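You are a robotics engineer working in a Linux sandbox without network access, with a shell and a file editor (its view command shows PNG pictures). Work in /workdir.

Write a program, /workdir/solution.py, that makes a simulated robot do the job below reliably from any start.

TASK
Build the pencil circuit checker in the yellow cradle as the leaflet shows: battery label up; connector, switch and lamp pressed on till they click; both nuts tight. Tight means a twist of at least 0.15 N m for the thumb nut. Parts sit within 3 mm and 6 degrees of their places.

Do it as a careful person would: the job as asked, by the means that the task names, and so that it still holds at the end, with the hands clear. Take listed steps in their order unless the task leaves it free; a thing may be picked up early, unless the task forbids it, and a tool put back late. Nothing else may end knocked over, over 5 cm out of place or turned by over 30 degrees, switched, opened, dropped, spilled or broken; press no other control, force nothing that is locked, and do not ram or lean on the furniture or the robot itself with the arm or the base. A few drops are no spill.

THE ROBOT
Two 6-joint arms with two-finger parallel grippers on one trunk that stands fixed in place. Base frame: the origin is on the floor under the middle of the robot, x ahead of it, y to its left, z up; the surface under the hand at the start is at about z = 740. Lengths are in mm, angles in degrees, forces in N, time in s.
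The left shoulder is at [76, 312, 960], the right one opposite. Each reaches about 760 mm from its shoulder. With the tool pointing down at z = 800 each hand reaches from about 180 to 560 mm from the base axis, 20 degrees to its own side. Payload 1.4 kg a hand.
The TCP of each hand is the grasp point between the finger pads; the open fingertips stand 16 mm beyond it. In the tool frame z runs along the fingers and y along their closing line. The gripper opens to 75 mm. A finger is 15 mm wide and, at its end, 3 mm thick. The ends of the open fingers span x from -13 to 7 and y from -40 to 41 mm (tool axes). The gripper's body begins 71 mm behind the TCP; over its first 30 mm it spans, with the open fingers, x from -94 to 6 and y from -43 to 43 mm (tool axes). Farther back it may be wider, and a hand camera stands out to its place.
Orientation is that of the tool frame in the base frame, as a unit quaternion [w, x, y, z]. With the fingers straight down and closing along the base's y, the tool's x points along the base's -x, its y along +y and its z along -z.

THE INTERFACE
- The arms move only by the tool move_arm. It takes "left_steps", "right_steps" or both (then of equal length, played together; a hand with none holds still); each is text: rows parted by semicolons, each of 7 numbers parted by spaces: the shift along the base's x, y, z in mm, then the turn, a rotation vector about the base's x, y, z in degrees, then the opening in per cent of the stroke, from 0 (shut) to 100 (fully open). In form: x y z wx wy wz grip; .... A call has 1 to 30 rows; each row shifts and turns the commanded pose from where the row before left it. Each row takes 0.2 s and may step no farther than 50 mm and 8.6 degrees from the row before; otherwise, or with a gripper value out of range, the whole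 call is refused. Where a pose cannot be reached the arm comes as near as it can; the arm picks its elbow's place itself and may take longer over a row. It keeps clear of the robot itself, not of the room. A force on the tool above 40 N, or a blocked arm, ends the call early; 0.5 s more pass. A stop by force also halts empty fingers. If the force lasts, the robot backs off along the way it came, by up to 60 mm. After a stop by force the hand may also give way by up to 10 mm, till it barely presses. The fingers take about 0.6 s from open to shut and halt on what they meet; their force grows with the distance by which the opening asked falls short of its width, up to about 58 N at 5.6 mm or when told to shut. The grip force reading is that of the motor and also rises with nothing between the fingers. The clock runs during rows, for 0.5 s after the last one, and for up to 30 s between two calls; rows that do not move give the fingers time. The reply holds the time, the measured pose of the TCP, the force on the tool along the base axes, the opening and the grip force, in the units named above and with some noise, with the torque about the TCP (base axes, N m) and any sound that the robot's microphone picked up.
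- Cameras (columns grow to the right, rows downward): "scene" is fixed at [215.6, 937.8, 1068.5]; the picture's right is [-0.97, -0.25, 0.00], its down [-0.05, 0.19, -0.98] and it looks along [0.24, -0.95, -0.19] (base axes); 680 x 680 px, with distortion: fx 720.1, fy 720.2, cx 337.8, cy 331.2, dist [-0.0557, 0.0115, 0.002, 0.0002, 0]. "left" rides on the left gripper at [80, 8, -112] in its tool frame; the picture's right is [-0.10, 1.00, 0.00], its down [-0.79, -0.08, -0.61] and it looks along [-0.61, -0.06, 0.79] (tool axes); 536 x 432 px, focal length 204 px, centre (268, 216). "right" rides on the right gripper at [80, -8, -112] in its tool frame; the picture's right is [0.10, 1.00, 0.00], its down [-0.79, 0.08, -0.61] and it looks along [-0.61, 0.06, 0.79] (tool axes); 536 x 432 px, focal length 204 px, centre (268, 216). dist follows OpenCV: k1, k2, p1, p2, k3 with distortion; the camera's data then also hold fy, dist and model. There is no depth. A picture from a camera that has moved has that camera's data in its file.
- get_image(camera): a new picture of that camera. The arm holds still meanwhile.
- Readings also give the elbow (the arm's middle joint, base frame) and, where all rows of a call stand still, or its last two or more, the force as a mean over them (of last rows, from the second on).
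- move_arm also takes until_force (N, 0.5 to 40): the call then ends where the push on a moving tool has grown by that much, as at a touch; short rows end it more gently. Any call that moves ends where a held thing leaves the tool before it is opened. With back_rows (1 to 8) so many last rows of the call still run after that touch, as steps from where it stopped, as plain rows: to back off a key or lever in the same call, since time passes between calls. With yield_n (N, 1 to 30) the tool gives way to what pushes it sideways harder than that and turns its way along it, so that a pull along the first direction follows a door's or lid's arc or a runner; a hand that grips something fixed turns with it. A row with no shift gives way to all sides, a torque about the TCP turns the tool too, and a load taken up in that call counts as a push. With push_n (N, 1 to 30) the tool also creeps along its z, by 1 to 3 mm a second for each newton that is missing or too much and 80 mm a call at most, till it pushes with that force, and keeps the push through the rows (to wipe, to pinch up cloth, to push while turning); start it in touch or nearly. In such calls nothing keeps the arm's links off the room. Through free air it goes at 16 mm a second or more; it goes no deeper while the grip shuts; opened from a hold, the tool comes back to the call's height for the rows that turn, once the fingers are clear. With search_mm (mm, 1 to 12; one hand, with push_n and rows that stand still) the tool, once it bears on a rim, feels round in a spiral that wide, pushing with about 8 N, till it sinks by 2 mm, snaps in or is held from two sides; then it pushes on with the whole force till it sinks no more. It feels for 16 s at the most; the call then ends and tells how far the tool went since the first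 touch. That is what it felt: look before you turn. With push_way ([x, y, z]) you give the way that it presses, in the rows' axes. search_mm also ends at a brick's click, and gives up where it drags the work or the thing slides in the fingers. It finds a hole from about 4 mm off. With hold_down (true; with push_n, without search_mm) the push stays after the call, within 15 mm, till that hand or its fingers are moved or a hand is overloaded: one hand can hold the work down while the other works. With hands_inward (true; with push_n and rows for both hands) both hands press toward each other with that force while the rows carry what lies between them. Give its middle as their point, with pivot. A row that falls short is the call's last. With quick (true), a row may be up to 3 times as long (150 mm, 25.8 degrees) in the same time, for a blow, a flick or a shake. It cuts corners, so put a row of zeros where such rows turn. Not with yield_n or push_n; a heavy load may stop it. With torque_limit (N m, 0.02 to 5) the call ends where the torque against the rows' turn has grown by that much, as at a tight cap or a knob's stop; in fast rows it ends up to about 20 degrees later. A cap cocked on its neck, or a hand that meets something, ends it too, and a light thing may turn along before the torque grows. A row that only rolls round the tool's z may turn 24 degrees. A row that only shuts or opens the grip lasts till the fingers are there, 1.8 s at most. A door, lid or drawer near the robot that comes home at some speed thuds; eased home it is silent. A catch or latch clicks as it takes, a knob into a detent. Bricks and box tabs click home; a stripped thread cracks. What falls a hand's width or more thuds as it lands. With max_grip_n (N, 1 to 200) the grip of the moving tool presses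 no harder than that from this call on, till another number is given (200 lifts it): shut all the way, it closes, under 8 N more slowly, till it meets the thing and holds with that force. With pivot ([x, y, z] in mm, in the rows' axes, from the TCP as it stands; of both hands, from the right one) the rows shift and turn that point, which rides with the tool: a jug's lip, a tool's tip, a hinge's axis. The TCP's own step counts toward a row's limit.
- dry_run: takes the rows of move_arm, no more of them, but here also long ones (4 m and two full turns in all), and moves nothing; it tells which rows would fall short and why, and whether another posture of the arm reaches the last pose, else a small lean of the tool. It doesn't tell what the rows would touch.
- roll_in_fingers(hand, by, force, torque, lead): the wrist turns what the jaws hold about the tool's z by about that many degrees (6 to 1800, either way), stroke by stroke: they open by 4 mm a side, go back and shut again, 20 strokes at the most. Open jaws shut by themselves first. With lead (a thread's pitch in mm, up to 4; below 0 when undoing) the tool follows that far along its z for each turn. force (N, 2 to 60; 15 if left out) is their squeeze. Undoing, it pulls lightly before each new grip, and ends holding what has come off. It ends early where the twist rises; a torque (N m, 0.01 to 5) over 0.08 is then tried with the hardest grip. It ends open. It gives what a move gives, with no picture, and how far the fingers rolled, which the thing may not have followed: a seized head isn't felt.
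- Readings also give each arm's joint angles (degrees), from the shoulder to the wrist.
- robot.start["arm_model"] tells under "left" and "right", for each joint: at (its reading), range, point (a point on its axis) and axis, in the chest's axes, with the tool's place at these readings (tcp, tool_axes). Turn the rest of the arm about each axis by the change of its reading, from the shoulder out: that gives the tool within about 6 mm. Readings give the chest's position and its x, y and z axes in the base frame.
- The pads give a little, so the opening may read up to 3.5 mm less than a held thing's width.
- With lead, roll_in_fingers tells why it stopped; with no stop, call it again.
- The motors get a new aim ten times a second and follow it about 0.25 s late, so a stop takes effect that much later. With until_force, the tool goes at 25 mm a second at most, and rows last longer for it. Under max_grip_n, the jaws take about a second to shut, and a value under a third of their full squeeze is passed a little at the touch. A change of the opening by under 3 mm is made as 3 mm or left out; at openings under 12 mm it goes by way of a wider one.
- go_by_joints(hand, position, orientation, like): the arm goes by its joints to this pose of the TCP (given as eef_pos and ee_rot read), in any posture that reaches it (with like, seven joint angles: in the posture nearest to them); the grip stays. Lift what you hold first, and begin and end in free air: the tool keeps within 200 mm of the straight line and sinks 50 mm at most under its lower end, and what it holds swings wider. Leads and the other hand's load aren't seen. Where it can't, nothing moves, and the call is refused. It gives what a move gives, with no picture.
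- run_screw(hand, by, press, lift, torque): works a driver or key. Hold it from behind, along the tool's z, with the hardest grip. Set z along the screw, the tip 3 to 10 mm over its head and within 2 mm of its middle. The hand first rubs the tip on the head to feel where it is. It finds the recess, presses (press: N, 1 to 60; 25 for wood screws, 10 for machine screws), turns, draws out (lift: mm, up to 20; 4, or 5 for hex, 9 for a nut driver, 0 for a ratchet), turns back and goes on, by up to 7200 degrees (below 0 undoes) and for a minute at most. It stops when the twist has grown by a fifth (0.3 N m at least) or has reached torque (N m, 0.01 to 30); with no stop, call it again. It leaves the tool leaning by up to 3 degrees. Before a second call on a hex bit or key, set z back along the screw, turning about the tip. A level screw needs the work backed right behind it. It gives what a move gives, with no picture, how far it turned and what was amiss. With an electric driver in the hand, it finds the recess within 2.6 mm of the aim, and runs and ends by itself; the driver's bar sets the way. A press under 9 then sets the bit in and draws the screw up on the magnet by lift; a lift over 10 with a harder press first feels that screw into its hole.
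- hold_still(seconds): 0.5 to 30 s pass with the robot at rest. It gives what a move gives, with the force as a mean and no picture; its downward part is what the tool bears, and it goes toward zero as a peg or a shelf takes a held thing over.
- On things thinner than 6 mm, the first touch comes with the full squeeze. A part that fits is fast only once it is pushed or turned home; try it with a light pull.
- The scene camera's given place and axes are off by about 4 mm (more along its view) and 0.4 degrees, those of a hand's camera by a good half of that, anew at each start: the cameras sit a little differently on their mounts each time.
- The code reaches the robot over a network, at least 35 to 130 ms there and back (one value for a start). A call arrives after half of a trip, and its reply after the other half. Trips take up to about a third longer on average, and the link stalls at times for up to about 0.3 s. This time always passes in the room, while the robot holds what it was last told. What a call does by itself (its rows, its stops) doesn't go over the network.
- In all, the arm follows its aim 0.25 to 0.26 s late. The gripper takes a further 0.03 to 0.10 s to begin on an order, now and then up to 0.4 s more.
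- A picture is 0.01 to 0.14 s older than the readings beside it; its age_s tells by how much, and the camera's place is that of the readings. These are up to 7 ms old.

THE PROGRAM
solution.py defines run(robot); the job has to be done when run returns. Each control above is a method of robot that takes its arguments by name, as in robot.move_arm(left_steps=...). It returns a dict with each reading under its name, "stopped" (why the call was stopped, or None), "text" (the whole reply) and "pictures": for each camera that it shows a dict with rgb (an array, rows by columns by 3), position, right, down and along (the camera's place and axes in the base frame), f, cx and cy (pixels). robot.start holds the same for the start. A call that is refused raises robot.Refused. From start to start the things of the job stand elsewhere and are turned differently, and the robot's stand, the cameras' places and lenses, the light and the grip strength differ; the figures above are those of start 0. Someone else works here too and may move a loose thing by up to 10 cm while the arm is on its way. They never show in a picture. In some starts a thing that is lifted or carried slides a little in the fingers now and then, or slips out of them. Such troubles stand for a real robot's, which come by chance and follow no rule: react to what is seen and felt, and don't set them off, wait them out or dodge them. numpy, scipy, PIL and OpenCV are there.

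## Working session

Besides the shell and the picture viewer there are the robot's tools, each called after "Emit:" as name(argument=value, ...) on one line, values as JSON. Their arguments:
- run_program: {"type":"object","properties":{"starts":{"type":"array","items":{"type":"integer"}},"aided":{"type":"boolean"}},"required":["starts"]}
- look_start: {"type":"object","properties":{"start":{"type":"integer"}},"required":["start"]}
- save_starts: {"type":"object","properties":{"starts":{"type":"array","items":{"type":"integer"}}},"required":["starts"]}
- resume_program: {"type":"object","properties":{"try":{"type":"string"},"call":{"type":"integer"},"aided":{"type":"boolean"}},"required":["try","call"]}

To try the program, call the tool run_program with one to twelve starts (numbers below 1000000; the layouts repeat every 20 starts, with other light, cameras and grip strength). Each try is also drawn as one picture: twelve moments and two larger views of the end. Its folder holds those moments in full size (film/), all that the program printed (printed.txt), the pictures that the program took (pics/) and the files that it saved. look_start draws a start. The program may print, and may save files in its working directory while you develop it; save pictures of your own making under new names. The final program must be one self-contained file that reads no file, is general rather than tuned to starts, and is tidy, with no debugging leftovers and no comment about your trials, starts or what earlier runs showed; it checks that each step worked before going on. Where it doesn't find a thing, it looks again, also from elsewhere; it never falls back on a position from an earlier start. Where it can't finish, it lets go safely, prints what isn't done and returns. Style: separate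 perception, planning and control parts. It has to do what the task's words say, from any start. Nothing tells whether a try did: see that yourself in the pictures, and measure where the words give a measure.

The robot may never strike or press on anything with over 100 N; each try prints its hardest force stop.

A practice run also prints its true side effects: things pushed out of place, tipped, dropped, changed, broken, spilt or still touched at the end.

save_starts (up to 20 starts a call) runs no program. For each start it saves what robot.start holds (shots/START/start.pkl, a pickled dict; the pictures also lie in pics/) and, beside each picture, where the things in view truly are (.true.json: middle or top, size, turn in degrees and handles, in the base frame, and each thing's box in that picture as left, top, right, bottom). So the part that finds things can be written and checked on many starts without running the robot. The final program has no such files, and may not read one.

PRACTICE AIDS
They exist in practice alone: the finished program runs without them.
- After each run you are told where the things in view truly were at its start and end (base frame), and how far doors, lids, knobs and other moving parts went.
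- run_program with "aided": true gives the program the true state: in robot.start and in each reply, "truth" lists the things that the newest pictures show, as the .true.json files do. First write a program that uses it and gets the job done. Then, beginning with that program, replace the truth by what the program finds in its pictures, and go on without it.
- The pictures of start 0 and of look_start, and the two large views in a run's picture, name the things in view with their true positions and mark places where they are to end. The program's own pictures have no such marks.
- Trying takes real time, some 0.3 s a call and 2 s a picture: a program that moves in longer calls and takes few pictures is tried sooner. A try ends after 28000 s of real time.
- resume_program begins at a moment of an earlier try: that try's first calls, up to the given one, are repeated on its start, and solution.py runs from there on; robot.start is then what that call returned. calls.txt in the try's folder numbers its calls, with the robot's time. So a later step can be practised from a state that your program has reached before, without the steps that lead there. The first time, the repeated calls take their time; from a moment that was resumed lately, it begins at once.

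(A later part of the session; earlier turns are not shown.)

Emit:
run_program(starts=[160,161,162,163,164,165,166,167,171,172,173,175], aided=true)

```text
start 160: the program ran to its end; ended at 1105 s after 760 calls; force stops 0; side effects: none; picture: runs/020_start160/film.png
truly, at the start (base frame, mm): kit battery middle [574.0, 310.0, 761.0], turned -90.0 degrees; probe pencil middle [523.0, 230.0, 769.0], turned 0.0 degrees; probe pencil middle [523.0, 180.0, 769.0], turned 0.0 degrees; clamp bar middle [608.0, 148.0, 756.0], turned -160.0 degrees; clamp bar middle [571.0, -27.0, 756.0], turned 120.0 degrees; battery connector middle [475.0, 310.0, 759.0], turned -90.0 degrees; thumb nut middle [379.0, -13.0, 759.0], turned -135.0 degrees; thumb nut middle [390.0, -134.0, 759.0], turned 63.0 degrees; plug-in switch middle [441.0, -254.0, 765.0], turned 122.0 degrees; plug-in lamp middle [572.0, -270.0, 767.0], turned -27.0 degrees; checker cradle middle [503.0, 55.0, 773.0], turned -90.0 degrees; green work board middle [525.0, 55.0, 755.0], turned -90.0 degrees
truly, at the end (base frame, mm): kit battery middle [524.0, 56.0, 766.0], turned -90.0 degrees; probe pencil middle [556.0, 79.0, 771.0], turned 160.0 degrees; probe pencil middle [557.0, 33.0, 771.0], turned 152.0 degrees; clamp bar middle [482.0, 56.0, 779.0], turned 89.0 degrees; clamp bar middle [575.0, 56.0, 779.0], turned 90.0 degrees; battery connector middle [553.0, 56.0, 766.0], turned -90.0 degrees; thumb nut middle [576.0, 56.0, 790.0], turned -142.0 degrees; thumb nut middle [482.0, 56.0, 790.0], turned 46.0 degrees; plug-in switch middle [438.0, 71.0, 772.0], turned -90.0 degrees; plug-in lamp middle [438.0, 40.0, 775.0], turned 90.0 degrees; sock tray middle [450.0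, 613.0, 746.0], turned -90.0 degrees; grey school sock middle [496.0, 614.0, 748.0], its own corners (two of the hem, then the upper outer ends) [[531.0, 756.0, 749.0], [430.0, 620.0, 749.0], [506.0, 462.0, 750.0], [555.0, 490.0, 751.0]], the middle of its top edge [500.0, 642.0, 745.0], 100% lying open
The circuit checker is built.

start 161: the program ran to its end; ended at 921 s after 639 calls; force stops 0; side effects: none; picture: runs/020_start161/film.png
truly, at the start (base frame, mm): kit battery middle [474.0, 210.0, 761.0], turned -90.0 degrees; probe pencil middle [423.0, 130.0, 769.0], turned -6.0 degrees; probe pencil middle [423.0, 80.0, 769.0], turned -6.0 degrees; clamp bar middle [552.0, -90.0, 756.0], turned 104.0 degrees; clamp bar middle [506.0, 115.0, 756.0], turned -170.0 degrees; battery connector middle [375.0, 210.0, 759.0], turned -90.0 degrees; thumb nut middle [557.0, 19.0, 759.0], turned 63.0 degrees; thumb nut middle [360.0, -210.0, 759.0], turned 90.0 degrees; plug-in switch middle [526.0, -267.0, 765.0], turned 137.0 degrees; plug-in lamp middle [348.0, -358.0, 767.0], turned 167.0 degrees; checker cradle middle [403.0, -45.0, 773.0], turned -90.0 degrees; green work board middle [425.0, -45.0, 755.0], turned -90.0 degrees; grey school sock middle [312.0, 514.0, 748.0], its own corners (two of the hem, then the upper outer ends) [[347.0, 655.0, 749.0], [246.0, 520.0, 749.0], [322.0, 362.0, 750.0], [371.0, 390.0, 751.0]], the middle of its top edge [317.0, 542.0, 745.0], 100% lying open; grey school sock middle [396.0, 514.0, 748.0], its own corners (two of the hem, then the upper outer ends) [[431.0, 655.0, 749.0], [330.0, 520.0, 749.0], [406.0, 362.0, 750.0], [455.0, 390.0, 751.0]], the middle of its top edge [401.0, 542.0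, 745.0], 100% lying open; sock tray middle [350.0, 513.0, 746.0], turned -90.0 degrees; pink wiping cloth middle [576.0, 458.0, 766.0], its own corners [[611.0, 370.0, 753.0], [599.0, 441.0, 745.0], [541.0, 581.0, 786.0], [614.0, 399.0, 777.0]], 24% lying open
truly, at the end (base frame, mm): kit battery middle [423.0, -45.0, 766.0], turned -90.0 degrees; probe pencil middle [456.0, -22.0, 771.0], turned 178.0 degrees; probe pencil middle [455.0, -68.0, 771.0], turned 177.0 degrees; clamp bar middle [380.0, -45.0, 779.0], turned 89.0 degrees; clamp bar middle [475.0, -45.0, 779.0], turned 89.0 degrees; battery connector middle [452.0, -45.0, 766.0], turned -90.0 degrees; thumb nut middle [381.0, -45.0, 790.0], turned 35.0 degrees; thumb nut middle [475.0, -45.0, 790.0], turned -114.0 degrees; plug-in switch middle [337.0, -30.0, 772.0], turned -90.0 degrees; plug-in lamp middle [337.0, -60.0, 775.0], turned -90.0 degrees; grey school sock middle [312.0, 514.0, 748.0], its own corners (two of the hem, then the upper outer ends) [[347.0, 655.0, 749.0], [246.0, 520.0, 749.0], [322.0, 362.0, 750.0], [371.0, 390.0, 751.0]], the middle of its top edge [317.0, 542.0, 745.0], 100% lying open; sock tray middle [350.0, 513.0, 746.0], turned -90.0 degrees; grey school sock middle [396.0, 514.0, 748.0], its own corners (two of the hem, then the upper outer ends) [[431.0, 655.0, 749.0], [330.0, 520.0, 749.0], [406.0, 362.0, 750.0], [455.0, 390.0, 751.0]], the middle of its top edge [401.0, 542.0, 745.0], 100% lying open; pink wiping cloth middle [576.0, 458.0, 766.0], its own corners [[611.0, 370.0, 753.0], [599.0, 441.0, 745.0], [541.0, 581.0, 786.0], [614.0, 399.0, 777.0]], 24% lying open; washing tray middle [595.0, 513.0, 757.0], turned -90.0 degrees; checker cradle middle [403.0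, -45.0, 773.0], turned -90.0 degrees
The circuit checker is built.

start 162: the program ran to its end; ended at 1089 s after 676 calls; force stops 0; side effects: none; picture: runs/020_start162/film.png
truly, at the start (base frame, mm): kit battery middle [524.0, 260.0, 761.0], turned -90.0 degrees; probe pencil middle [473.0, 180.0, 769.0], turned -1.0 degrees; probe pencil middle [473.0, 130.0, 769.0], turned -1.0 degrees; clamp bar middle [594.0, -45.0, 756.0], turned 148.0 degrees; clamp bar middle [598.0, 38.0, 756.0], turned 51.0 degrees; battery connector middle [425.0, 260.0, 759.0], turned -90.0 degrees; thumb nut middle [330.0, -51.0, 759.0], turned 55.0 degrees; thumb nut middle [368.0, -151.0, 759.0], turned 146.0 degrees; plug-in switch middle [619.0, -216.0, 765.0], turned -12.0 degrees; plug-in lamp middle [554.0, -263.0, 767.0], turned 25.0 degrees; checker cradle middle [453.0, 5.0, 773.0], turned -90.0 degrees; green work board middle [475.0, 5.0, 755.0], turned -90.0 degrees
truly, at the end (base frame, mm): kit battery middle [474.0, 5.0, 766.0], turned -90.0 degrees; probe pencil middle [507.0, 28.0, 771.0], turned -178.0 degrees; probe pencil middle [505.0, -18.0, 771.0], turned -174.0 degrees; clamp bar middle [431.0, 6.0, 779.0], turned 89.0 degrees; clamp bar middle [525.0, 4.0, 779.0], turned 89.0 degrees; battery connector middle [503.0, 5.0, 766.0], turned -90.0 degrees; thumb nut middle [431.0, 5.0, 790.0], turned -168.0 degrees; thumb nut middle [525.0, 5.0, 790.0], turned 68.0 degrees; plug-in switch middle [387.0, 21.0, 772.0], turned 90.0 degrees; plug-in lamp middle [387.0, -9.0, 774.0], turned 90.0 degrees; grey school sock middle [362.0, 564.0, 748.0], its own corners (two of the hem, then the upper outer ends) [[397.0,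 705.0, 749.0], [296.0, 570.0, 749.0], [372.0, 412.0, 750.0], [421.0, 440.0, 751.0]], the middle of its top edge [367.0, 592.0, 745.0], 100% lying open; sock tray middle [400.0, 563.0, 746.0], turned -90.0 degrees; grey school sock middle [446.0, 564.0, 748.0], its own corners (two of the hem, then the upper outer ends) [[481.0, 705.0, 749.0], [380.0, 570.0, 749.0], [456.0, 412.0, 750.0], [505.0, 440.0, 751.0]], the middle of its top edge [451.0, 592.0, 745.0], 100% lying open
The circuit checker is built.

start 163: the program ran to its end; ended at 2033 s after 1074 calls; force stops 0; side effects: none; picture: runs/020_start163/film.png
truly, at the start (base frame, mm): kit battery middle [524.0, 160.0, 761.0], turned -90.0 degrees; probe pencil middle [473.0, 80.0, 769.0], turned -1.0 degrees; probe pencil middle [473.0, 30.0, 769.0], turned -1.0 degrees; clamp bar middle [523.0, -2.0, 756.0], turned -49.0 degrees; clamp bar middle [456.0, -187.0, 756.0], turned -93.0 degrees; battery connector middle [425.0, 160.0, 759.0], turned -90.0 degrees; thumb nut middle [369.0, -181.0, 759.0], turned -32.0 degrees; thumb nut middle [339.0, -275.0, 759.0], turned 166.0 degrees; plug-in switch middle [645.0, -353.0, 750.0], turned -94.0 degrees; plug-in lamp middle [479.0, -361.0, 767.0], turned 141.0 degrees; grey school sock middle [362.0, 464.0, 748.0], its own corners (two of the hem, then the upper outer ends) [[397.0, 605.0, 749.0], [296.0, 470.0, 749.0], [372.0, 312.0, 750.0], [421.0, 340.0, 751.0]], the middle of its top edge [367.0, 492.0, 745.0], 100% lying open; sock tray middle [400.0, 463.0, 746.0], turned -90.0 degrees; checker cradle middle [454.0, -95.0, 773.0], turned -90.0 degrees; grey school sock middle [446.0, 464.0, 748.0], its own corners (two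 of the hem, then the upper outer ends) [[481.0, 605.0, 749.0], [380.0, 470.0, 749.0], [456.0, 312.0, 750.0], [505.0, 340.0, 751.0]], the middle of its top edge [451.0, 492.0, 745.0], 100% lying open; green work board middle [475.0, -95.0, 755.0], turned -90.0 degrees; pink wiping cloth middle [626.0, 408.0, 766.0], its own corners [[661.0, 320.0, 753.0], [649.0, 391.0, 745.0], [591.0, 531.0, 786.0], [664.0, 349.0, 777.0]], 24% lying open
truly, at the end (base frame, mm): kit battery middle [474.0, -96.0, 766.0], turned -91.0 degrees; probe pencil middle [506.0, -73.0, 771.0], turned 176.0 degrees; probe pencil middle [505.0, -119.0, 771.0], turned 176.0 degrees; clamp bar middle [431.0, -95.0, 779.0], turned -91.0 degrees; clamp bar middle [525.0, -96.0, 779.0], turned -90.0 degrees; battery connector middle [503.0, -96.0, 766.0], turned -91.0 degrees; thumb nut middle [525.0, -96.0, 790.0], turned -96.0 degrees; thumb nut middle [431.0, -95.0, 790.0], turned -52.0 degrees; plug-in switch middle [645.0, -353.0, 750.0], turned -94.0 degrees; plug-in lamp middle [479.0, -361.0, 767.0], turned 141.0 degrees; grey school sock middle [362.0, 464.0, 748.0], its own corners (two of the hem, then the upper outer ends) [[397.0, 605.0, 749.0], [296.0, 470.0, 749.0], [372.0, 312.0, 750.0], [421.0, 340.0, 751.0]], the middle of its top edge [367.0, 492.0, 745.0], 100% lying open; sock tray middle [400.0, 463.0, 746.0], turned -90.0 degrees; grey school sock middle [446.0, 464.0, 748.0], its own corners (two of the hem, then the upper outer ends) [[481.0, 605.0, 749.0], [380.0, 470.0, 749.0], [456.0, 312.0, 750.0], [505.0, 340.0, 751.0]], the middle of its top edge [451.0, 492.0, 745.0], 100% lying open; pink wiping cloth middle [626.0, 408.0, 766.0], its own corners [[661.0, 320.0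, 753.0], [649.0, 391.0, 745.0], [591.0, 531.0, 786.0], [664.0, 349.0, 777.0]], 24% lying open; checker cradle middle [453.0, -95.0, 773.0], turned -91.0 degrees; washing tray middle [645.0, 463.0, 757.0], turned -90.0 degrees
battery: the battery is not where it was
switch: no switch is to be found
switch: no switch is to be found
switch: no switch is to be found
switch: no switch is to be found
Stopped: the switch could not be fitted.  Not done: switch, lamp

start 164: the program ran to its end; ended at 1315 s after 815 calls; force stops 0; side effects: none; picture: runs/020_start164/film.png
truly, at the start (base frame, mm): kit battery middle [474.0, 160.0, 761.0], turned -90.0 degrees; probe pencil middle [423.0, 80.0, 769.0], turned 0.0 degrees; probe pencil middle [423.0, 30.0, 769.0], turned 0.0 degrees; clamp bar middle [556.0, -96.0, 756.0], turned -67.0 degrees; clamp bar middle [414.0, -227.0, 756.0], turned -68.0 degrees; battery connector middle [375.0, 160.0, 759.0], turned -90.0 degrees; thumb nut middle [360.0, -200.0, 759.0], turned 90.0 degrees; thumb nut middle [339.0, -259.0, 759.0], turned -23.0 degrees; plug-in switch middle [396.0, -395.0, 765.0], turned -13.0 degrees; plug-in lamp middle [301.0, -316.0, 767.0], turned 76.0 degrees; checker cradle middle [404.0, -95.0, 773.0], turned -90.0 degrees; green work board middle [425.0, -95.0, 755.0], turned -90.0 degrees; circuit checker leaflet middle [730.0, -166.0, 873.0], turned -83.0 degrees
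truly, at the end (base frame, mm): kit battery middle [423.0, -95.0, 766.0], turned -90.0 degrees; probe pencil middle [455.0, -72.0, 771.0], turned -180.0 degrees; probe pencil middle [458.0, -118.0, 771.0], turned 180.0 degrees; clamp bar middle [475.0, -95.0, 779.0], turned -90.0 degrees; clamp bar middle [382.0, -94.0, 779.0], turned -91.0 degrees; battery connector middle [453.0, -95.0, 766.0], turned -90.0 degrees; thumb nut middle [381.0, -95.0, 790.0], turned 38.0 degrees; thumb nut middle [475.0, -95.0, 790.0], turned -56.0 degrees; plug-in switch middle [337.0, -80.0, 772.0], turned 90.0 degrees; plug-in lamp middle [337.0, -110.0, 775.0], turned 90.0 degrees; washing tray middle [595.0, 463.0, 757.0], turned -90.0 degrees; checker cradle middle [404.0, -95.0, 773.0], turned -90.0 degrees; green work board middle [425.0, -95.0, 755.0], turned -90.0 degrees
connector: stopped in row 8 (left hand): the held thing left the tool; the commanded pose is now the measured one
switch: the fingers missed the switch
switch: the fingers missed the switch
switch: the fingers missed the switch
The circuit checker is built.

start 165: the program ran to its end; ended at 737 s after 476 calls; force stops 0; side effects: none; picture: runs/020_start165/film.png
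truly, at the start (base frame, mm): kit battery middle [424.0, 260.0, 761.0], turned -90.0 degrees; probe pencil middle [373.0, 180.0, 769.0], turned 0.0 degrees; probe pencil middle [373.0, 130.0, 769.0], turned 0.0 degrees; clamp bar middle [446.0, -95.0, 756.0], turned -102.0 degrees; clamp bar middle [451.0, 148.0, 756.0], turned 179.0 degrees; battery connector middle [325.0, 260.0, 759.0], turned -90.0 degrees; thumb nut middle [279.0, -108.0, 759.0], turned 6.0 degrees; thumb nut middle [310.0, -160.0, 759.0], turned 90.0 degrees; plug-in switch middle [288.0, -283.0, 765.0], turned -1.0 degrees; plug-in lamp middle [490.0, -293.0, 767.0], turned -32.0 degrees; checker cradle middle [353.0, 5.0, 773.0], turned -90.0 degrees; green work board middle [375.0, 5.0, 755.0], turned -90.0 degrees; circuit checker leaflet middle [681.0, -16.0, 873.0], turned -95.0 degrees
truly, at the end (base frame, mm): kit battery middle [373.0, 5.0, 766.0], turned -91.0 degrees; probe pencil middle [405.0, -18.0, 771.0], turned 178.0 degrees; probe pencil middle [406.0, 28.0, 771.0], turned 179.0 degrees; clamp bar middle [425.0, 5.0, 779.0], turned -90.0 degrees; clamp bar middle [331.0, 6.0, 779.0], turned 89.0 degrees; battery connector middle [403.0, 5.0, 766.0], turned -91.0 degrees; thumb nut middle [331.0, 5.0, 790.0], turned 173.0 degrees; thumb nut middle [425.0, 5.0, 790.0], turned -89.0 degrees; plug-in switch middle [287.0, 21.0, 772.0], turned 89.0 degrees; plug-in lamp middle [287.0, -9.0, 775.0], turned 90.0 degrees; grey school sock middle [262.0, 564.0, 748.0], its own corners (two of the hem, then the upper outer ends) [[297.0, 706.0, 749.0], [196.0, 570.0, 749.0], [272.0, 412.0, 750.0], [321.0, 440.0, 751.0]], the middle of its top edge [266.0, 592.0, 745.0], 100%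 lying open; grey school sock middle [346.0, 564.0, 748.0], its own corners (two of the hem, then the upper outer ends) [[381.0, 706.0, 749.0], [280.0, 570.0, 749.0], [356.0, 412.0, 750.0], [405.0, 440.0, 751.0]], the middle of its top edge [350.0, 592.0, 745.0], 100% lying open; sock tray middle [300.0, 563.0, 746.0], turned -90.0 degrees; washing tray middle [545.0, 563.0, 757.0], turned -90.0 degrees; shirt tub middle [590.0, -605.0, 775.0], turned 0.0 degrees; orange t-shirt middle [609.0, -591.0, 779.0], its own corners (two of the hem, then the upper outer ends) [[669.0, -566.0, 745.0], [618.0, -614.0, 745.0], [501.0, -580.0, 745.0], [585.0, -552.0, 745.0]], the middle of its top edge [593.0, -569.0, 820.0], 17% lying open
The circuit checker is built.

start 166: the program ran to its end; ended at 962 s after 668 calls; force stops 0; side effects: none; picture: runs/020_start166/film.png
truly, at the start (base frame, mm): kit battery middle [474.0, 260.0, 761.0], turned -90.0 degrees; probe pencil middle [423.0, 180.0, 769.0], turned -2.0 degrees; probe pencil middle [423.0, 130.0, 769.0], turned -2.0 degrees; clamp bar middle [558.0, 45.0, 756.0], turned -77.0 degrees; clamp bar middle [514.0, -69.0, 756.0], turned -26.0 degrees; battery connector middle [375.0, 260.0, 759.0], turned -90.0 degrees; thumb nut middle [281.0, 36.0, 759.0], turned 85.0 degrees; thumb nut middle [280.0, -171.0, 759.0], turned -114.0 degrees; plug-in switch middle [454.0, -320.0, 765.0], turned 93.0 degrees; plug-in lamp middle [521.0, -244.0, 767.0], turned -42.0 degrees; checker cradle middle [403.0, 5.0, 773.0], turned -90.0 degrees; green work board middle [425.0, 5.0, 755.0], turned -90.0 degrees; grey school sock middle [312.0, 564.0, 748.0], its own corners (two of the hem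, then the upper outer ends) [[347.0, 705.0, 749.0], [246.0, 570.0, 749.0], [322.0, 412.0, 750.0], [371.0, 440.0, 751.0]], the middle of its top edge [317.0, 592.0, 745.0], 100% lying open; sock tray middle [350.0, 563.0, 746.0], turned -90.0 degrees; grey school sock middle [396.0, 564.0, 748.0], its own corners (two of the hem, then the upper outer ends) [[431.0, 705.0, 749.0], [330.0, 570.0, 749.0], [406.0, 412.0, 750.0], [455.0, 440.0, 751.0]], the middle of its top edge [401.0, 592.0, 745.0], 100% lying open; pink wiping cloth middle [576.0, 508.0, 766.0], its own corners [[611.0, 420.0, 753.0], [599.0, 491.0, 745.0], [541.0, 631.0, 786.0], [614.0, 449.0, 777.0]], 24% lying open
truly, at the end (base frame, mm): kit battery middle [423.0, 5.0, 766.0], turned -91.0 degrees; probe pencil middle [456.0, 27.0, 771.0], turned -172.0 degrees; probe pencil middle [455.0, -18.0, 771.0], turned -173.0 degrees; clamp bar middle [381.0, 5.0, 779.0], turned -91.0 degrees; clamp bar middle [475.0, 5.0, 779.0], turned -91.0 degrees; battery connector middle [453.0, 5.0, 766.0], turned -91.0 degrees; thumb nut middle [381.0, 5.0, 790.0], turned 44.0 degrees; thumb nut middle [475.0, 4.0, 790.0], turned 56.0 degrees; plug-in switch middle [337.0, 21.0, 772.0], turned -91.0 degrees; plug-in lamp middle [337.0, -9.0, 775.0], turned 89.0 degrees; grey school sock middle [312.0, 564.0, 748.0], its own corners (two of the hem, then the upper outer ends) [[347.0, 705.0, 749.0], [246.0, 570.0, 749.0], [322.0, 412.0, 750.0], [371.0, 440.0, 751.0]], the middle of its top edge [317.0, 592.0, 745.0], 100% lying open; sock tray middle [350.0, 563.0, 746.0], turned -90.0 degrees; grey school sock middle [396.0, 564.0, 748.0], its own corners (two of the hem, then the upper outer ends) [[431.0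, 705.0, 749.0], [330.0, 570.0, 749.0], [406.0, 412.0, 750.0], [455.0, 440.0, 751.0]], the middle of its top edge [401.0, 592.0, 745.0], 100% lying open; pink wiping cloth middle [576.0, 508.0, 766.0], its own corners [[611.0, 420.0, 753.0], [599.0, 491.0, 745.0], [541.0, 631.0, 786.0], [614.0, 449.0, 777.0]], 24% lying open; washing tray middle [595.0, 563.0, 757.0], turned -90.0 degrees; blue wiping cloth middle [595.0, 650.0, 762.0], its own corners [[639.0, 633.0, 745.0], [583.0, 559.0, 746.0], [580.0, 688.0, 775.0], [653.0, 736.0, 757.0]], 24% lying open
The circuit checker is built.

start 167: the program ran to its end; ended at 981 s after 647 calls; force stops 0; side effects: none; picture: runs/020_start167/film.png
truly, at the start (base frame, mm): kit battery middle [474.0, 210.0, 761.0], turned -90.0 degrees; probe pencil middle [423.0, 130.0, 769.0], turned -2.0 degrees; probe pencil middle [423.0, 80.0, 769.0], turned -2.0 degrees; clamp bar middle [529.0, 82.0, 756.0], turned -173.0 degrees; clamp bar middle [380.0, -163.0, 756.0], turned -48.0 degrees; battery connector middle [375.0, 210.0, 759.0], turned -90.0 degrees; thumb nut middle [555.0, -65.0, 759.0], turned 61.0 degrees; thumb nut middle [392.0, -223.0, 759.0], turned 175.0 degrees; plug-in switch middle [355.0, -322.0, 765.0], turned 156.0 degrees; plug-in lamp middle [448.0, -347.0, 767.0], turned -78.0 degrees; grey school sock middle [312.0, 514.0, 748.0], its own corners (two of the hem, then the upper outer ends) [[347.0, 655.0, 749.0], [246.0, 520.0, 749.0], [322.0, 362.0, 750.0], [371.0, 390.0, 751.0]], the middle of its top edge [317.0, 542.0, 745.0], 100% lying open; sock tray middle [350.0, 513.0, 746.0], turned -90.0 degrees; grey school sock middle [396.0, 514.0, 748.0], its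 own corners (two of the hem, then the upper outer ends) [[431.0, 655.0, 749.0], [330.0, 520.0, 749.0], [406.0, 362.0, 750.0], [455.0, 390.0, 751.0]], the middle of its top edge [401.0, 542.0, 745.0], 100% lying open; checker cradle middle [403.0, -45.0, 773.0], turned -90.0 degrees; green work board middle [425.0, -45.0, 755.0], turned -90.0 degrees; pink wiping cloth middle [576.0, 458.0, 766.0], its own corners [[611.0, 370.0, 753.0], [599.0, 441.0, 745.0], [541.0, 581.0, 786.0], [614.0, 399.0, 777.0]], 24% lying open
truly, at the end (base frame, mm): kit battery middle [424.0, -45.0, 766.0], turned -91.0 degrees; probe pencil middle [458.0, -23.0, 771.0], turned -167.0 degrees; probe pencil middle [458.0, -69.0, 771.0], turned -165.0 degrees; clamp bar middle [382.0, -45.0, 779.0], turned 89.0 degrees; clamp bar middle [475.0, -47.0, 779.0], turned -91.0 degrees; battery connector middle [453.0, -46.0, 766.0], turned -91.0 degrees; thumb nut middle [381.0, -45.0, 790.0], turned 109.0 degrees; thumb nut middle [475.0, -46.0, 790.0], turned -176.0 degrees; plug-in switch middle [338.0, -29.0, 772.0], turned -91.0 degrees; plug-in lamp middle [337.0, -59.0, 774.0], turned 89.0 degrees; grey school sock middle [312.0, 514.0, 748.0], its own corners (two of the hem, then the upper outer ends) [[347.0, 655.0, 749.0], [246.0, 520.0, 749.0], [322.0, 362.0, 750.0], [371.0, 390.0, 751.0]], the middle of its top edge [317.0, 542.0, 745.0], 100% lying open; sock tray middle [350.0, 513.0, 746.0], turned -90.0 degrees; grey school sock middle [396.0, 514.0, 748.0], its own corners (two of the hem, then the upper outer ends) [[431.0, 655.0, 749.0], [330.0, 520.0, 749.0], [406.0, 362.0, 750.0], [455.0, 390.0, 751.0]], the middle of its top edge [401.0, 542.0, 745.0], 100% lying open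; pink wiping cloth middle [576.0, 458.0, 766.0], its own corners [[611.0, 370.0, 753.0], [599.0, 441.0, 745.0], [541.0, 581.0, 786.0], [614.0, 399.0, 777.0]], 24% lying open; washing tray middle [595.0, 513.0, 757.0], turned -90.0 degrees
The circuit checker is built.

start 171: the program ran to its end; ended at 995 s after 677 calls; force stops 0; side effects: none; picture: runs/020_start171/film.png
truly, at the start (base frame, mm): kit battery middle [474.0, 210.0, 761.0], turned -90.0 degrees; probe pencil middle [423.0, 130.0, 769.0], turned -5.0 degrees; probe pencil middle [423.0, 80.0, 769.0], turned -5.0 degrees; clamp bar middle [511.0, -158.0, 756.0], turned -148.0 degrees; clamp bar middle [505.0, 98.0, 756.0], turned 96.0 degrees; battery connector middle [375.0, 210.0, 759.0], turned -90.0 degrees; thumb nut middle [533.0, 17.0, 759.0], turned -127.0 degrees; thumb nut middle [317.0, -199.0, 759.0], turned -123.0 degrees; plug-in switch middle [459.0, -304.0, 765.0], turned -112.0 degrees; plug-in lamp middle [538.0, -338.0, 767.0], turned 75.0 degrees; checker cradle middle [404.0, -45.0, 773.0], turned -90.0 degrees; green work board middle [425.0, -45.0, 755.0], turned -90.0 degrees; circuit checker leaflet middle [707.0, -55.0, 873.0], turned -89.0 degrees; grey school sock middle [312.0, 514.0, 748.0], its own corners (two of the hem, then the upper outer ends) [[347.0, 656.0, 749.0], [246.0, 520.0, 749.0], [322.0, 362.0, 750.0], [371.0, 390.0, 751.0]], the middle of its top edge [316.0, 542.0, 745.0], 100% lying open; grey school sock middle [396.0, 514.0, 748.0], its own corners (two of the hem, then the upper outer ends) [[431.0, 656.0, 749.0], [330.0, 520.0, 749.0], [406.0, 362.0, 750.0], [455.0, 390.0, 751.0]], the middle of its top edge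 [400.0, 542.0, 745.0], 100% lying open; sock tray middle [350.0, 513.0, 746.0], turned -90.0 degrees
truly, at the end (base frame, mm): kit battery middle [423.0, -45.0, 766.0], turned -90.0 degrees; probe pencil middle [455.0, -22.0, 771.0], turned 162.0 degrees; probe pencil middle [455.0, -68.0, 771.0], turned 143.0 degrees; clamp bar middle [475.0, -45.0, 779.0], turned -91.0 degrees; clamp bar middle [381.0, -44.0, 779.0], turned 89.0 degrees; battery connector middle [453.0, -45.0, 766.0], turned -90.0 degrees; thumb nut middle [381.0, -45.0, 790.0], turned 138.0 degrees; thumb nut middle [475.0, -45.0, 790.0], turned 35.0 degrees; plug-in switch middle [337.0, -30.0, 772.0], turned -90.0 degrees; plug-in lamp middle [337.0, -60.0, 774.0], turned -90.0 degrees; sock tray middle [350.0, 513.0, 746.0], turned -90.0 degrees; grey school sock middle [396.0, 514.0, 748.0], its own corners (two of the hem, then the upper outer ends) [[431.0, 656.0, 749.0], [330.0, 520.0, 749.0], [406.0, 362.0, 750.0], [455.0, 390.0, 751.0]], the middle of its top edge [400.0, 542.0, 745.0], 100% lying open; pink wiping cloth middle [576.0, 459.0, 766.0], its own corners [[610.0, 371.0, 753.0], [599.0, 441.0, 745.0], [541.0, 581.0, 786.0], [614.0, 399.0, 777.0]], 24% lying open; washing tray middle [595.0, 513.0, 757.0], turned -90.0 degrees
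near thumb nut: it has not stayed in its place
The circuit checker is built.

start 172: the program ran to its end; ended at 1048 s after 691 calls; force stops 0; side effects: none; picture: runs/020_start172/film.png
truly, at the start (base frame, mm): kit battery middle [374.0, 310.0, 761.0], turned -90.0 degrees; probe pencil middle [323.0, 230.0, 769.0], turned 0.0 degrees; probe pencil middle [323.0, 180.0, 769.0], turned 0.0 degrees; clamp bar middle [371.0, 131.0, 756.0], turned 16.0 degrees; clamp bar middle [426.0, 60.0, 756.0], turned -95.0 degrees; battery connector middle [275.0, 310.0, 759.0], turned -90.0 degrees; thumb nut middle [219.0, -81.0, 759.0], turned 22.0 degrees; thumb nut middle [344.0, -106.0, 759.0], turned -15.0 degrees; plug-in switch middle [428.0, -210.0, 765.0], turned 131.0 degrees; plug-in lamp middle [471.0, -188.0, 767.0], turned -150.0 degrees; checker cradle middle [303.0, 55.0, 773.0], turned -90.0 degrees; green work board middle [325.0, 55.0, 755.0], turned -90.0 degrees; circuit checker leaflet middle [636.0, 21.0, 873.0], turned -94.0 degrees; pink wiping cloth middle [476.0, 559.0, 766.0], its own corners [[510.0, 471.0, 753.0], [499.0, 541.0, 745.0], [441.0, 681.0, 786.0], [514.0, 499.0, 777.0]], 24% lying open; grey school sock middle [296.0, 614.0, 748.0], its own corners (two of the hem, then the upper outer ends) [[331.0, 756.0, 749.0], [230.0, 620.0, 749.0], [306.0, 462.0, 750.0], [355.0, 490.0, 751.0]], the middle of its top edge [300.0, 642.0, 745.0], 100% lying open
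truly, at the end (base frame, mm): kit battery middle [323.0, 55.0, 766.0], turned -90.0 degrees; probe pencil middle [356.0, 32.0, 771.0], turned 179.0 degrees; probe pencil middle [356.0, 78.0, 771.0], turned 179.0 degrees; clamp bar middle [375.0, 55.0, 779.0], turned 89.0 degrees; clamp bar middle [281.0, 55.0, 779.0], turned -91.0 degrees; battery connector middle [353.0, 55.0, 766.0], turned -90.0 degrees; thumb nut middle [375.0, 55.0, 790.0], turned 100.0 degrees; thumb nut middle [281.0, 55.0, 790.0], turned -43.0 degrees; plug-in switch middle [237.0, 70.0, 772.0], turned -90.0 degrees; plug-in lamp middle [237.0, 40.0, 775.0], turned 90.0 degrees; grey school sock middle [296.0, 614.0, 748.0], its own corners (two of the hem, then the upper outer ends) [[331.0, 756.0, 749.0], [230.0, 620.0, 749.0], [306.0, 462.0, 750.0], [355.0, 490.0, 751.0]], the middle of its top edge [300.0, 642.0, 745.0], 100% lying open; grey school sock middle [212.0, 614.0, 748.0], its own corners (two of the hem, then the upper outer ends) [[247.0, 756.0, 749.0], [146.0, 620.0, 749.0], [222.0, 462.0, 750.0], [271.0, 490.0, 751.0]], the middle of its top edge [216.0, 642.0, 745.0], 100% lying open; sock tray middle [250.0, 613.0, 746.0], turned -90.0 degrees; pink wiping cloth middle [476.0, 559.0, 766.0], its own corners [[510.0, 471.0, 753.0], [499.0, 541.0, 745.0], [441.0, 681.0, 786.0], [514.0, 499.0, 777.0]], 24% lying open; shirt tub middle [540.0, -555.0, 775.0], turned 0.0 degrees; orange t-shirt middle [559.0, -541.0, 779.0], its own corners (two of the hem, then the upper outer ends) [[619.0, -517.0, 745.0], [568.0, -564.0, 745.0], [451.0, -530.0, 745.0], [535.0, -502.0, 745.0]], the middle of its top edge [543.0, -519.0, 820.0], 17% lying open
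lamp: right hand out of reach, approached as far as the arm can
lamp: the fingers missed the lamp
The circuit checker is built.

start 173: the program ran to its end; ended at 781 s after 498 calls; force stops 0; side effects: none; picture: runs/020_start173/film.png
truly, at the start (base frame, mm): kit battery middle [374.0, 310.0, 761.0], turned -90.0 degrees; probe pencil middle [323.0, 230.0, 769.0], turned 0.0 degrees; probe pencil middle [323.0, 180.0, 769.0], turned 0.0 degrees; clamp bar middle [464.0, -59.0, 756.0], turned -88.0 degrees; clamp bar middle [419.0, 209.0, 756.0], turned -164.0 degrees; battery connector middle [275.0, 310.0, 759.0], turned -90.0 degrees; thumb nut middle [312.0, -74.0, 759.0], turned 168.0 degrees; thumb nut middle [221.0, -126.0, 759.0], turned -2.0 degrees; plug-in switch middle [216.0, -169.0, 765.0], turned -179.0 degrees; plug-in lamp middle [236.0, -265.0, 767.0], turned 57.0 degrees; checker cradle middle [303.0, 55.0, 773.0], turned -90.0 degrees; green work board middle [325.0, 55.0, 755.0], turned -90.0 degrees; circuit checker leaflet middle [616.0, 5.0, 873.0], turned -92.0 degrees; pink wiping cloth middle [476.0, 559.0, 766.0], its own corners [[510.0, 471.0, 753.0], [499.0, 541.0, 745.0], [441.0, 681.0, 786.0], [514.0, 499.0, 777.0]], 24% lying open; grey school sock middle [296.0, 614.0, 748.0], its own corners (two of the hem, then the upper outer ends) [[331.0, 756.0, 749.0], [230.0, 620.0, 749.0], [306.0, 462.0, 750.0], [355.0, 490.0, 751.0]], the middle of its top edge [300.0, 642.0, 745.0], 100% lying open; grey school sock middle [212.0, 614.0, 748.0], its own corners (two of the hem, then the upper outer ends) [[247.0, 756.0, 749.0], [146.0, 620.0, 749.0], [222.0, 462.0, 750.0], [271.0, 490.0, 751.0]],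 the middle of its top edge [216.0, 642.0, 745.0], 100% lying open
truly, at the end (base frame, mm): kit battery middle [323.0, 55.0, 766.0], turned -90.0 degrees; probe pencil middle [355.0, 31.0, 771.0], turned 179.0 degrees; probe pencil middle [355.0, 77.0, 771.0], turned 179.0 degrees; clamp bar middle [281.0, 54.0, 779.0], turned -90.0 degrees; clamp bar middle [374.0, 55.0, 779.0], turned -91.0 degrees; battery connector middle [352.0, 54.0, 766.0], turned -90.0 degrees; thumb nut middle [281.0, 55.0, 790.0], turned -36.0 degrees; thumb nut middle [375.0, 54.0, 790.0], turned 114.0 degrees; plug-in switch middle [237.0, 70.0, 772.0], turned -90.0 degrees; plug-in lamp middle [237.0, 40.0, 775.0], turned 90.0 degrees; grey school sock middle [296.0, 614.0, 748.0], its own corners (two of the hem, then the upper outer ends) [[331.0, 756.0, 749.0], [230.0, 620.0, 749.0], [306.0, 462.0, 750.0], [355.0, 490.0, 751.0]], the middle of its top edge [300.0, 642.0, 745.0], 100% lying open; grey school sock middle [212.0, 614.0, 748.0], its own corners (two of the hem, then the upper outer ends) [[247.0, 756.0, 749.0], [146.0, 620.0, 749.0], [222.0, 462.0, 750.0], [271.0, 490.0, 751.0]], the middle of its top edge [216.0, 642.0, 745.0], 100% lying open; sock tray middle [250.0, 613.0, 746.0], turned -90.0 degrees; washing tray middle [495.0, 613.0, 757.0], turned -90.0 degrees; shirt tub middle [540.0, -555.0, 775.0], turned 0.0 degrees; orange t-shirt middle [559.0, -541.0, 779.0], its own corners (two of the hem, then the upper outer ends) [[619.0, -517.0, 745.0], [568.0, -564.0, 745.0], [451.0, -530.0, 745.0], [535.0, -502.0, 745.0]], the middle of its top edge [543.0, -519.0, 820.0], 17% lying open
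connector: stopped in row 6 (left hand): the held thing left the tool; the commanded pose is now the measured one
The circuit checker is built.

start 175: the program ran to its end; ended at 2053 s after 1264 calls; force stops 0; side effects: none; picture: runs/020_start175/film.png
truly, at the start (base frame, mm): kit battery middle [474.0, 210.0, 761.0], turned -90.0 degrees; probe pencil middle [423.0, 130.0, 769.0], turned -4.0 degrees; probe pencil middle [423.0, 80.0, 769.0], turned -4.0 degrees; clamp bar middle [547.0, -90.0, 756.0], turned 29.0 degrees; clamp bar middle [319.0, -144.0, 756.0], turned -81.0 degrees; battery connector middle [375.0, 210.0, 759.0], turned -90.0 degrees; thumb nut middle [511.0, 10.0, 759.0], turned -165.0 degrees; thumb nut middle [389.0, -204.0, 759.0], turned 9.0 degrees; plug-in switch middle [429.0, -401.0, 748.0], turned 159.0 degrees; plug-in lamp middle [307.0, -359.0, 767.0], turned 30.0 degrees; checker cradle middle [404.0, -45.0, 773.0], turned -90.0 degrees; green work board middle [425.0, -45.0, 755.0], turned -90.0 degrees; grey school sock middle [312.0, 514.0, 748.0], its own corners (two of the hem, then the upper outer ends) [[347.0, 656.0, 749.0], [246.0, 520.0, 749.0], [322.0, 362.0, 750.0], [371.0, 390.0, 751.0]], the middle of its top edge [316.0, 542.0, 745.0], 100% lying open; sock tray middle [350.0, 513.0, 746.0], turned -90.0 degrees; grey school sock middle [396.0, 514.0, 748.0], its own corners (two of the hem, then the upper outer ends) [[431.0, 656.0, 749.0], [330.0, 520.0, 749.0], [406.0, 362.0, 750.0], [455.0, 390.0, 751.0]], the middle of its top edge [400.0, 542.0, 745.0], 100% lying open; pink wiping cloth middle [576.0, 459.0, 766.0], its own corners [[610.0, 371.0, 753.0], [599.0, 441.0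, 745.0], [541.0, 581.0, 786.0], [614.0, 399.0, 777.0]], 24% lying open
truly, at the end (base frame, mm): kit battery middle [423.0, -45.0, 766.0], turned -90.0 degrees; probe pencil middle [455.0, -22.0, 771.0], turned 179.0 degrees; probe pencil middle [455.0, -68.0, 771.0], turned 179.0 degrees; clamp bar middle [474.0, -45.0, 779.0], turned 89.0 degrees; clamp bar middle [381.0, -45.0, 779.0], turned -91.0 degrees; battery connector middle [452.0, -45.0, 766.0], turned -90.0 degrees; thumb nut middle [381.0, -45.0, 790.0], turned 170.0 degrees; thumb nut middle [475.0, -46.0, 790.0], turned -41.0 degrees; plug-in switch middle [429.0, -401.0, 748.0], turned 159.0 degrees; plug-in lamp middle [307.0, -359.0, 767.0], turned 30.0 degrees; grey school sock middle [312.0, 514.0, 748.0], its own corners (two of the hem, then the upper outer ends) [[347.0, 656.0, 749.0], [246.0, 520.0, 749.0], [322.0, 362.0, 750.0], [371.0, 390.0, 751.0]], the middle of its top edge [316.0, 542.0, 745.0], 100% lying open; sock tray middle [350.0, 513.0, 746.0], turned -90.0 degrees; grey school sock middle [396.0, 514.0, 748.0], its own corners (two of the hem, then the upper outer ends) [[431.0, 656.0, 749.0], [330.0, 520.0, 749.0], [406.0, 362.0, 750.0], [455.0, 390.0, 751.0]], the middle of its top edge [400.0, 542.0, 745.0], 100% lying open; pink wiping cloth middle [576.0, 459.0, 766.0], its own corners [[610.0, 371.0, 753.0], [599.0, 441.0, 745.0], [541.0, 581.0, 786.0], [614.0, 399.0, 777.0]], 24% lying open; washing tray middle [595.0, 513.0, 757.0], turned -90.0 degrees
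near clamp bar: it keeps catching on the way down
switch: no switch is to be found
switch: no switch is to be found
switch: no switch is to be found
switch: no switch is to be found
switch: no switch is to be found
Stopped: the switch could not be fitted.  Not done: switch, lamp
```

```bash
cd /workdir && ls && wc -l src/*.py && cat tr.sh && ls dev && ls runs 2>/dev/null | tail -5
```

```text
__pycache__
build.sh
dev
pics
runs
shots
solution.py
src
start0
tab.py
tr.sh
v
   142 src/a_geom.py
   194 src/b_models.py
   168 src/c_view.py
   168 src/d_mat.py
   230 src/e_find.py
    73 src/e_world.py
   130 src/f_arm.py
   319 src/g_plan.py
   204 src/h_hand.py
   540 src/i_job.py
  2168 total
#!/bin/sh
# tr.sh run start from to : part of a trace
sed -n "/$3/,/$4/p" /workdir/runs/$(printf %03d $1)_start$2/trace.txt | sed 's/array//g; s/  */ /g; s/\[ /[/g; s/ \]/]/g; s/-0\.\([] ]\)/0\1/g; s/\([0-9]\)\.\([] ,]\)/\1\2/g; s/, / /g; s/\([-[ ]\)0\./\1./g' | cut -c1-${5:-220}
base.py
caught.sh
colours.pkl
ed.py
exp_crack.py
exp_dry.py
exp_nudge.py
exp_prof.py
exp_short.py
exp_stiff.py
exp_strat.py
exp_survey.py
f1.py
f2.py
f3.py
f4.py
f5.py
fitdims.py
hook.py
kin.py
lib.py
loc0.py
nuts.py
plot.py
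posed.pkl
press.py
reach.py
s1.py
see.py
src_run16
src_run18
src_run19
src_run20
t1.py
t10.py
t11.py
t12.py
t13.py
t14.py
t15.py
t16.py
t17.py
t2.py
t3.py
t4.py
t5.py
t6.py
t7.py
t8.py
t9.py
tri.py
tru.py
u1.py
u2.py
u3.py
u4.py
u5.py
u6.py
viz.py
020_start167
020_start171
020_start172
020_start173
020_start175
```

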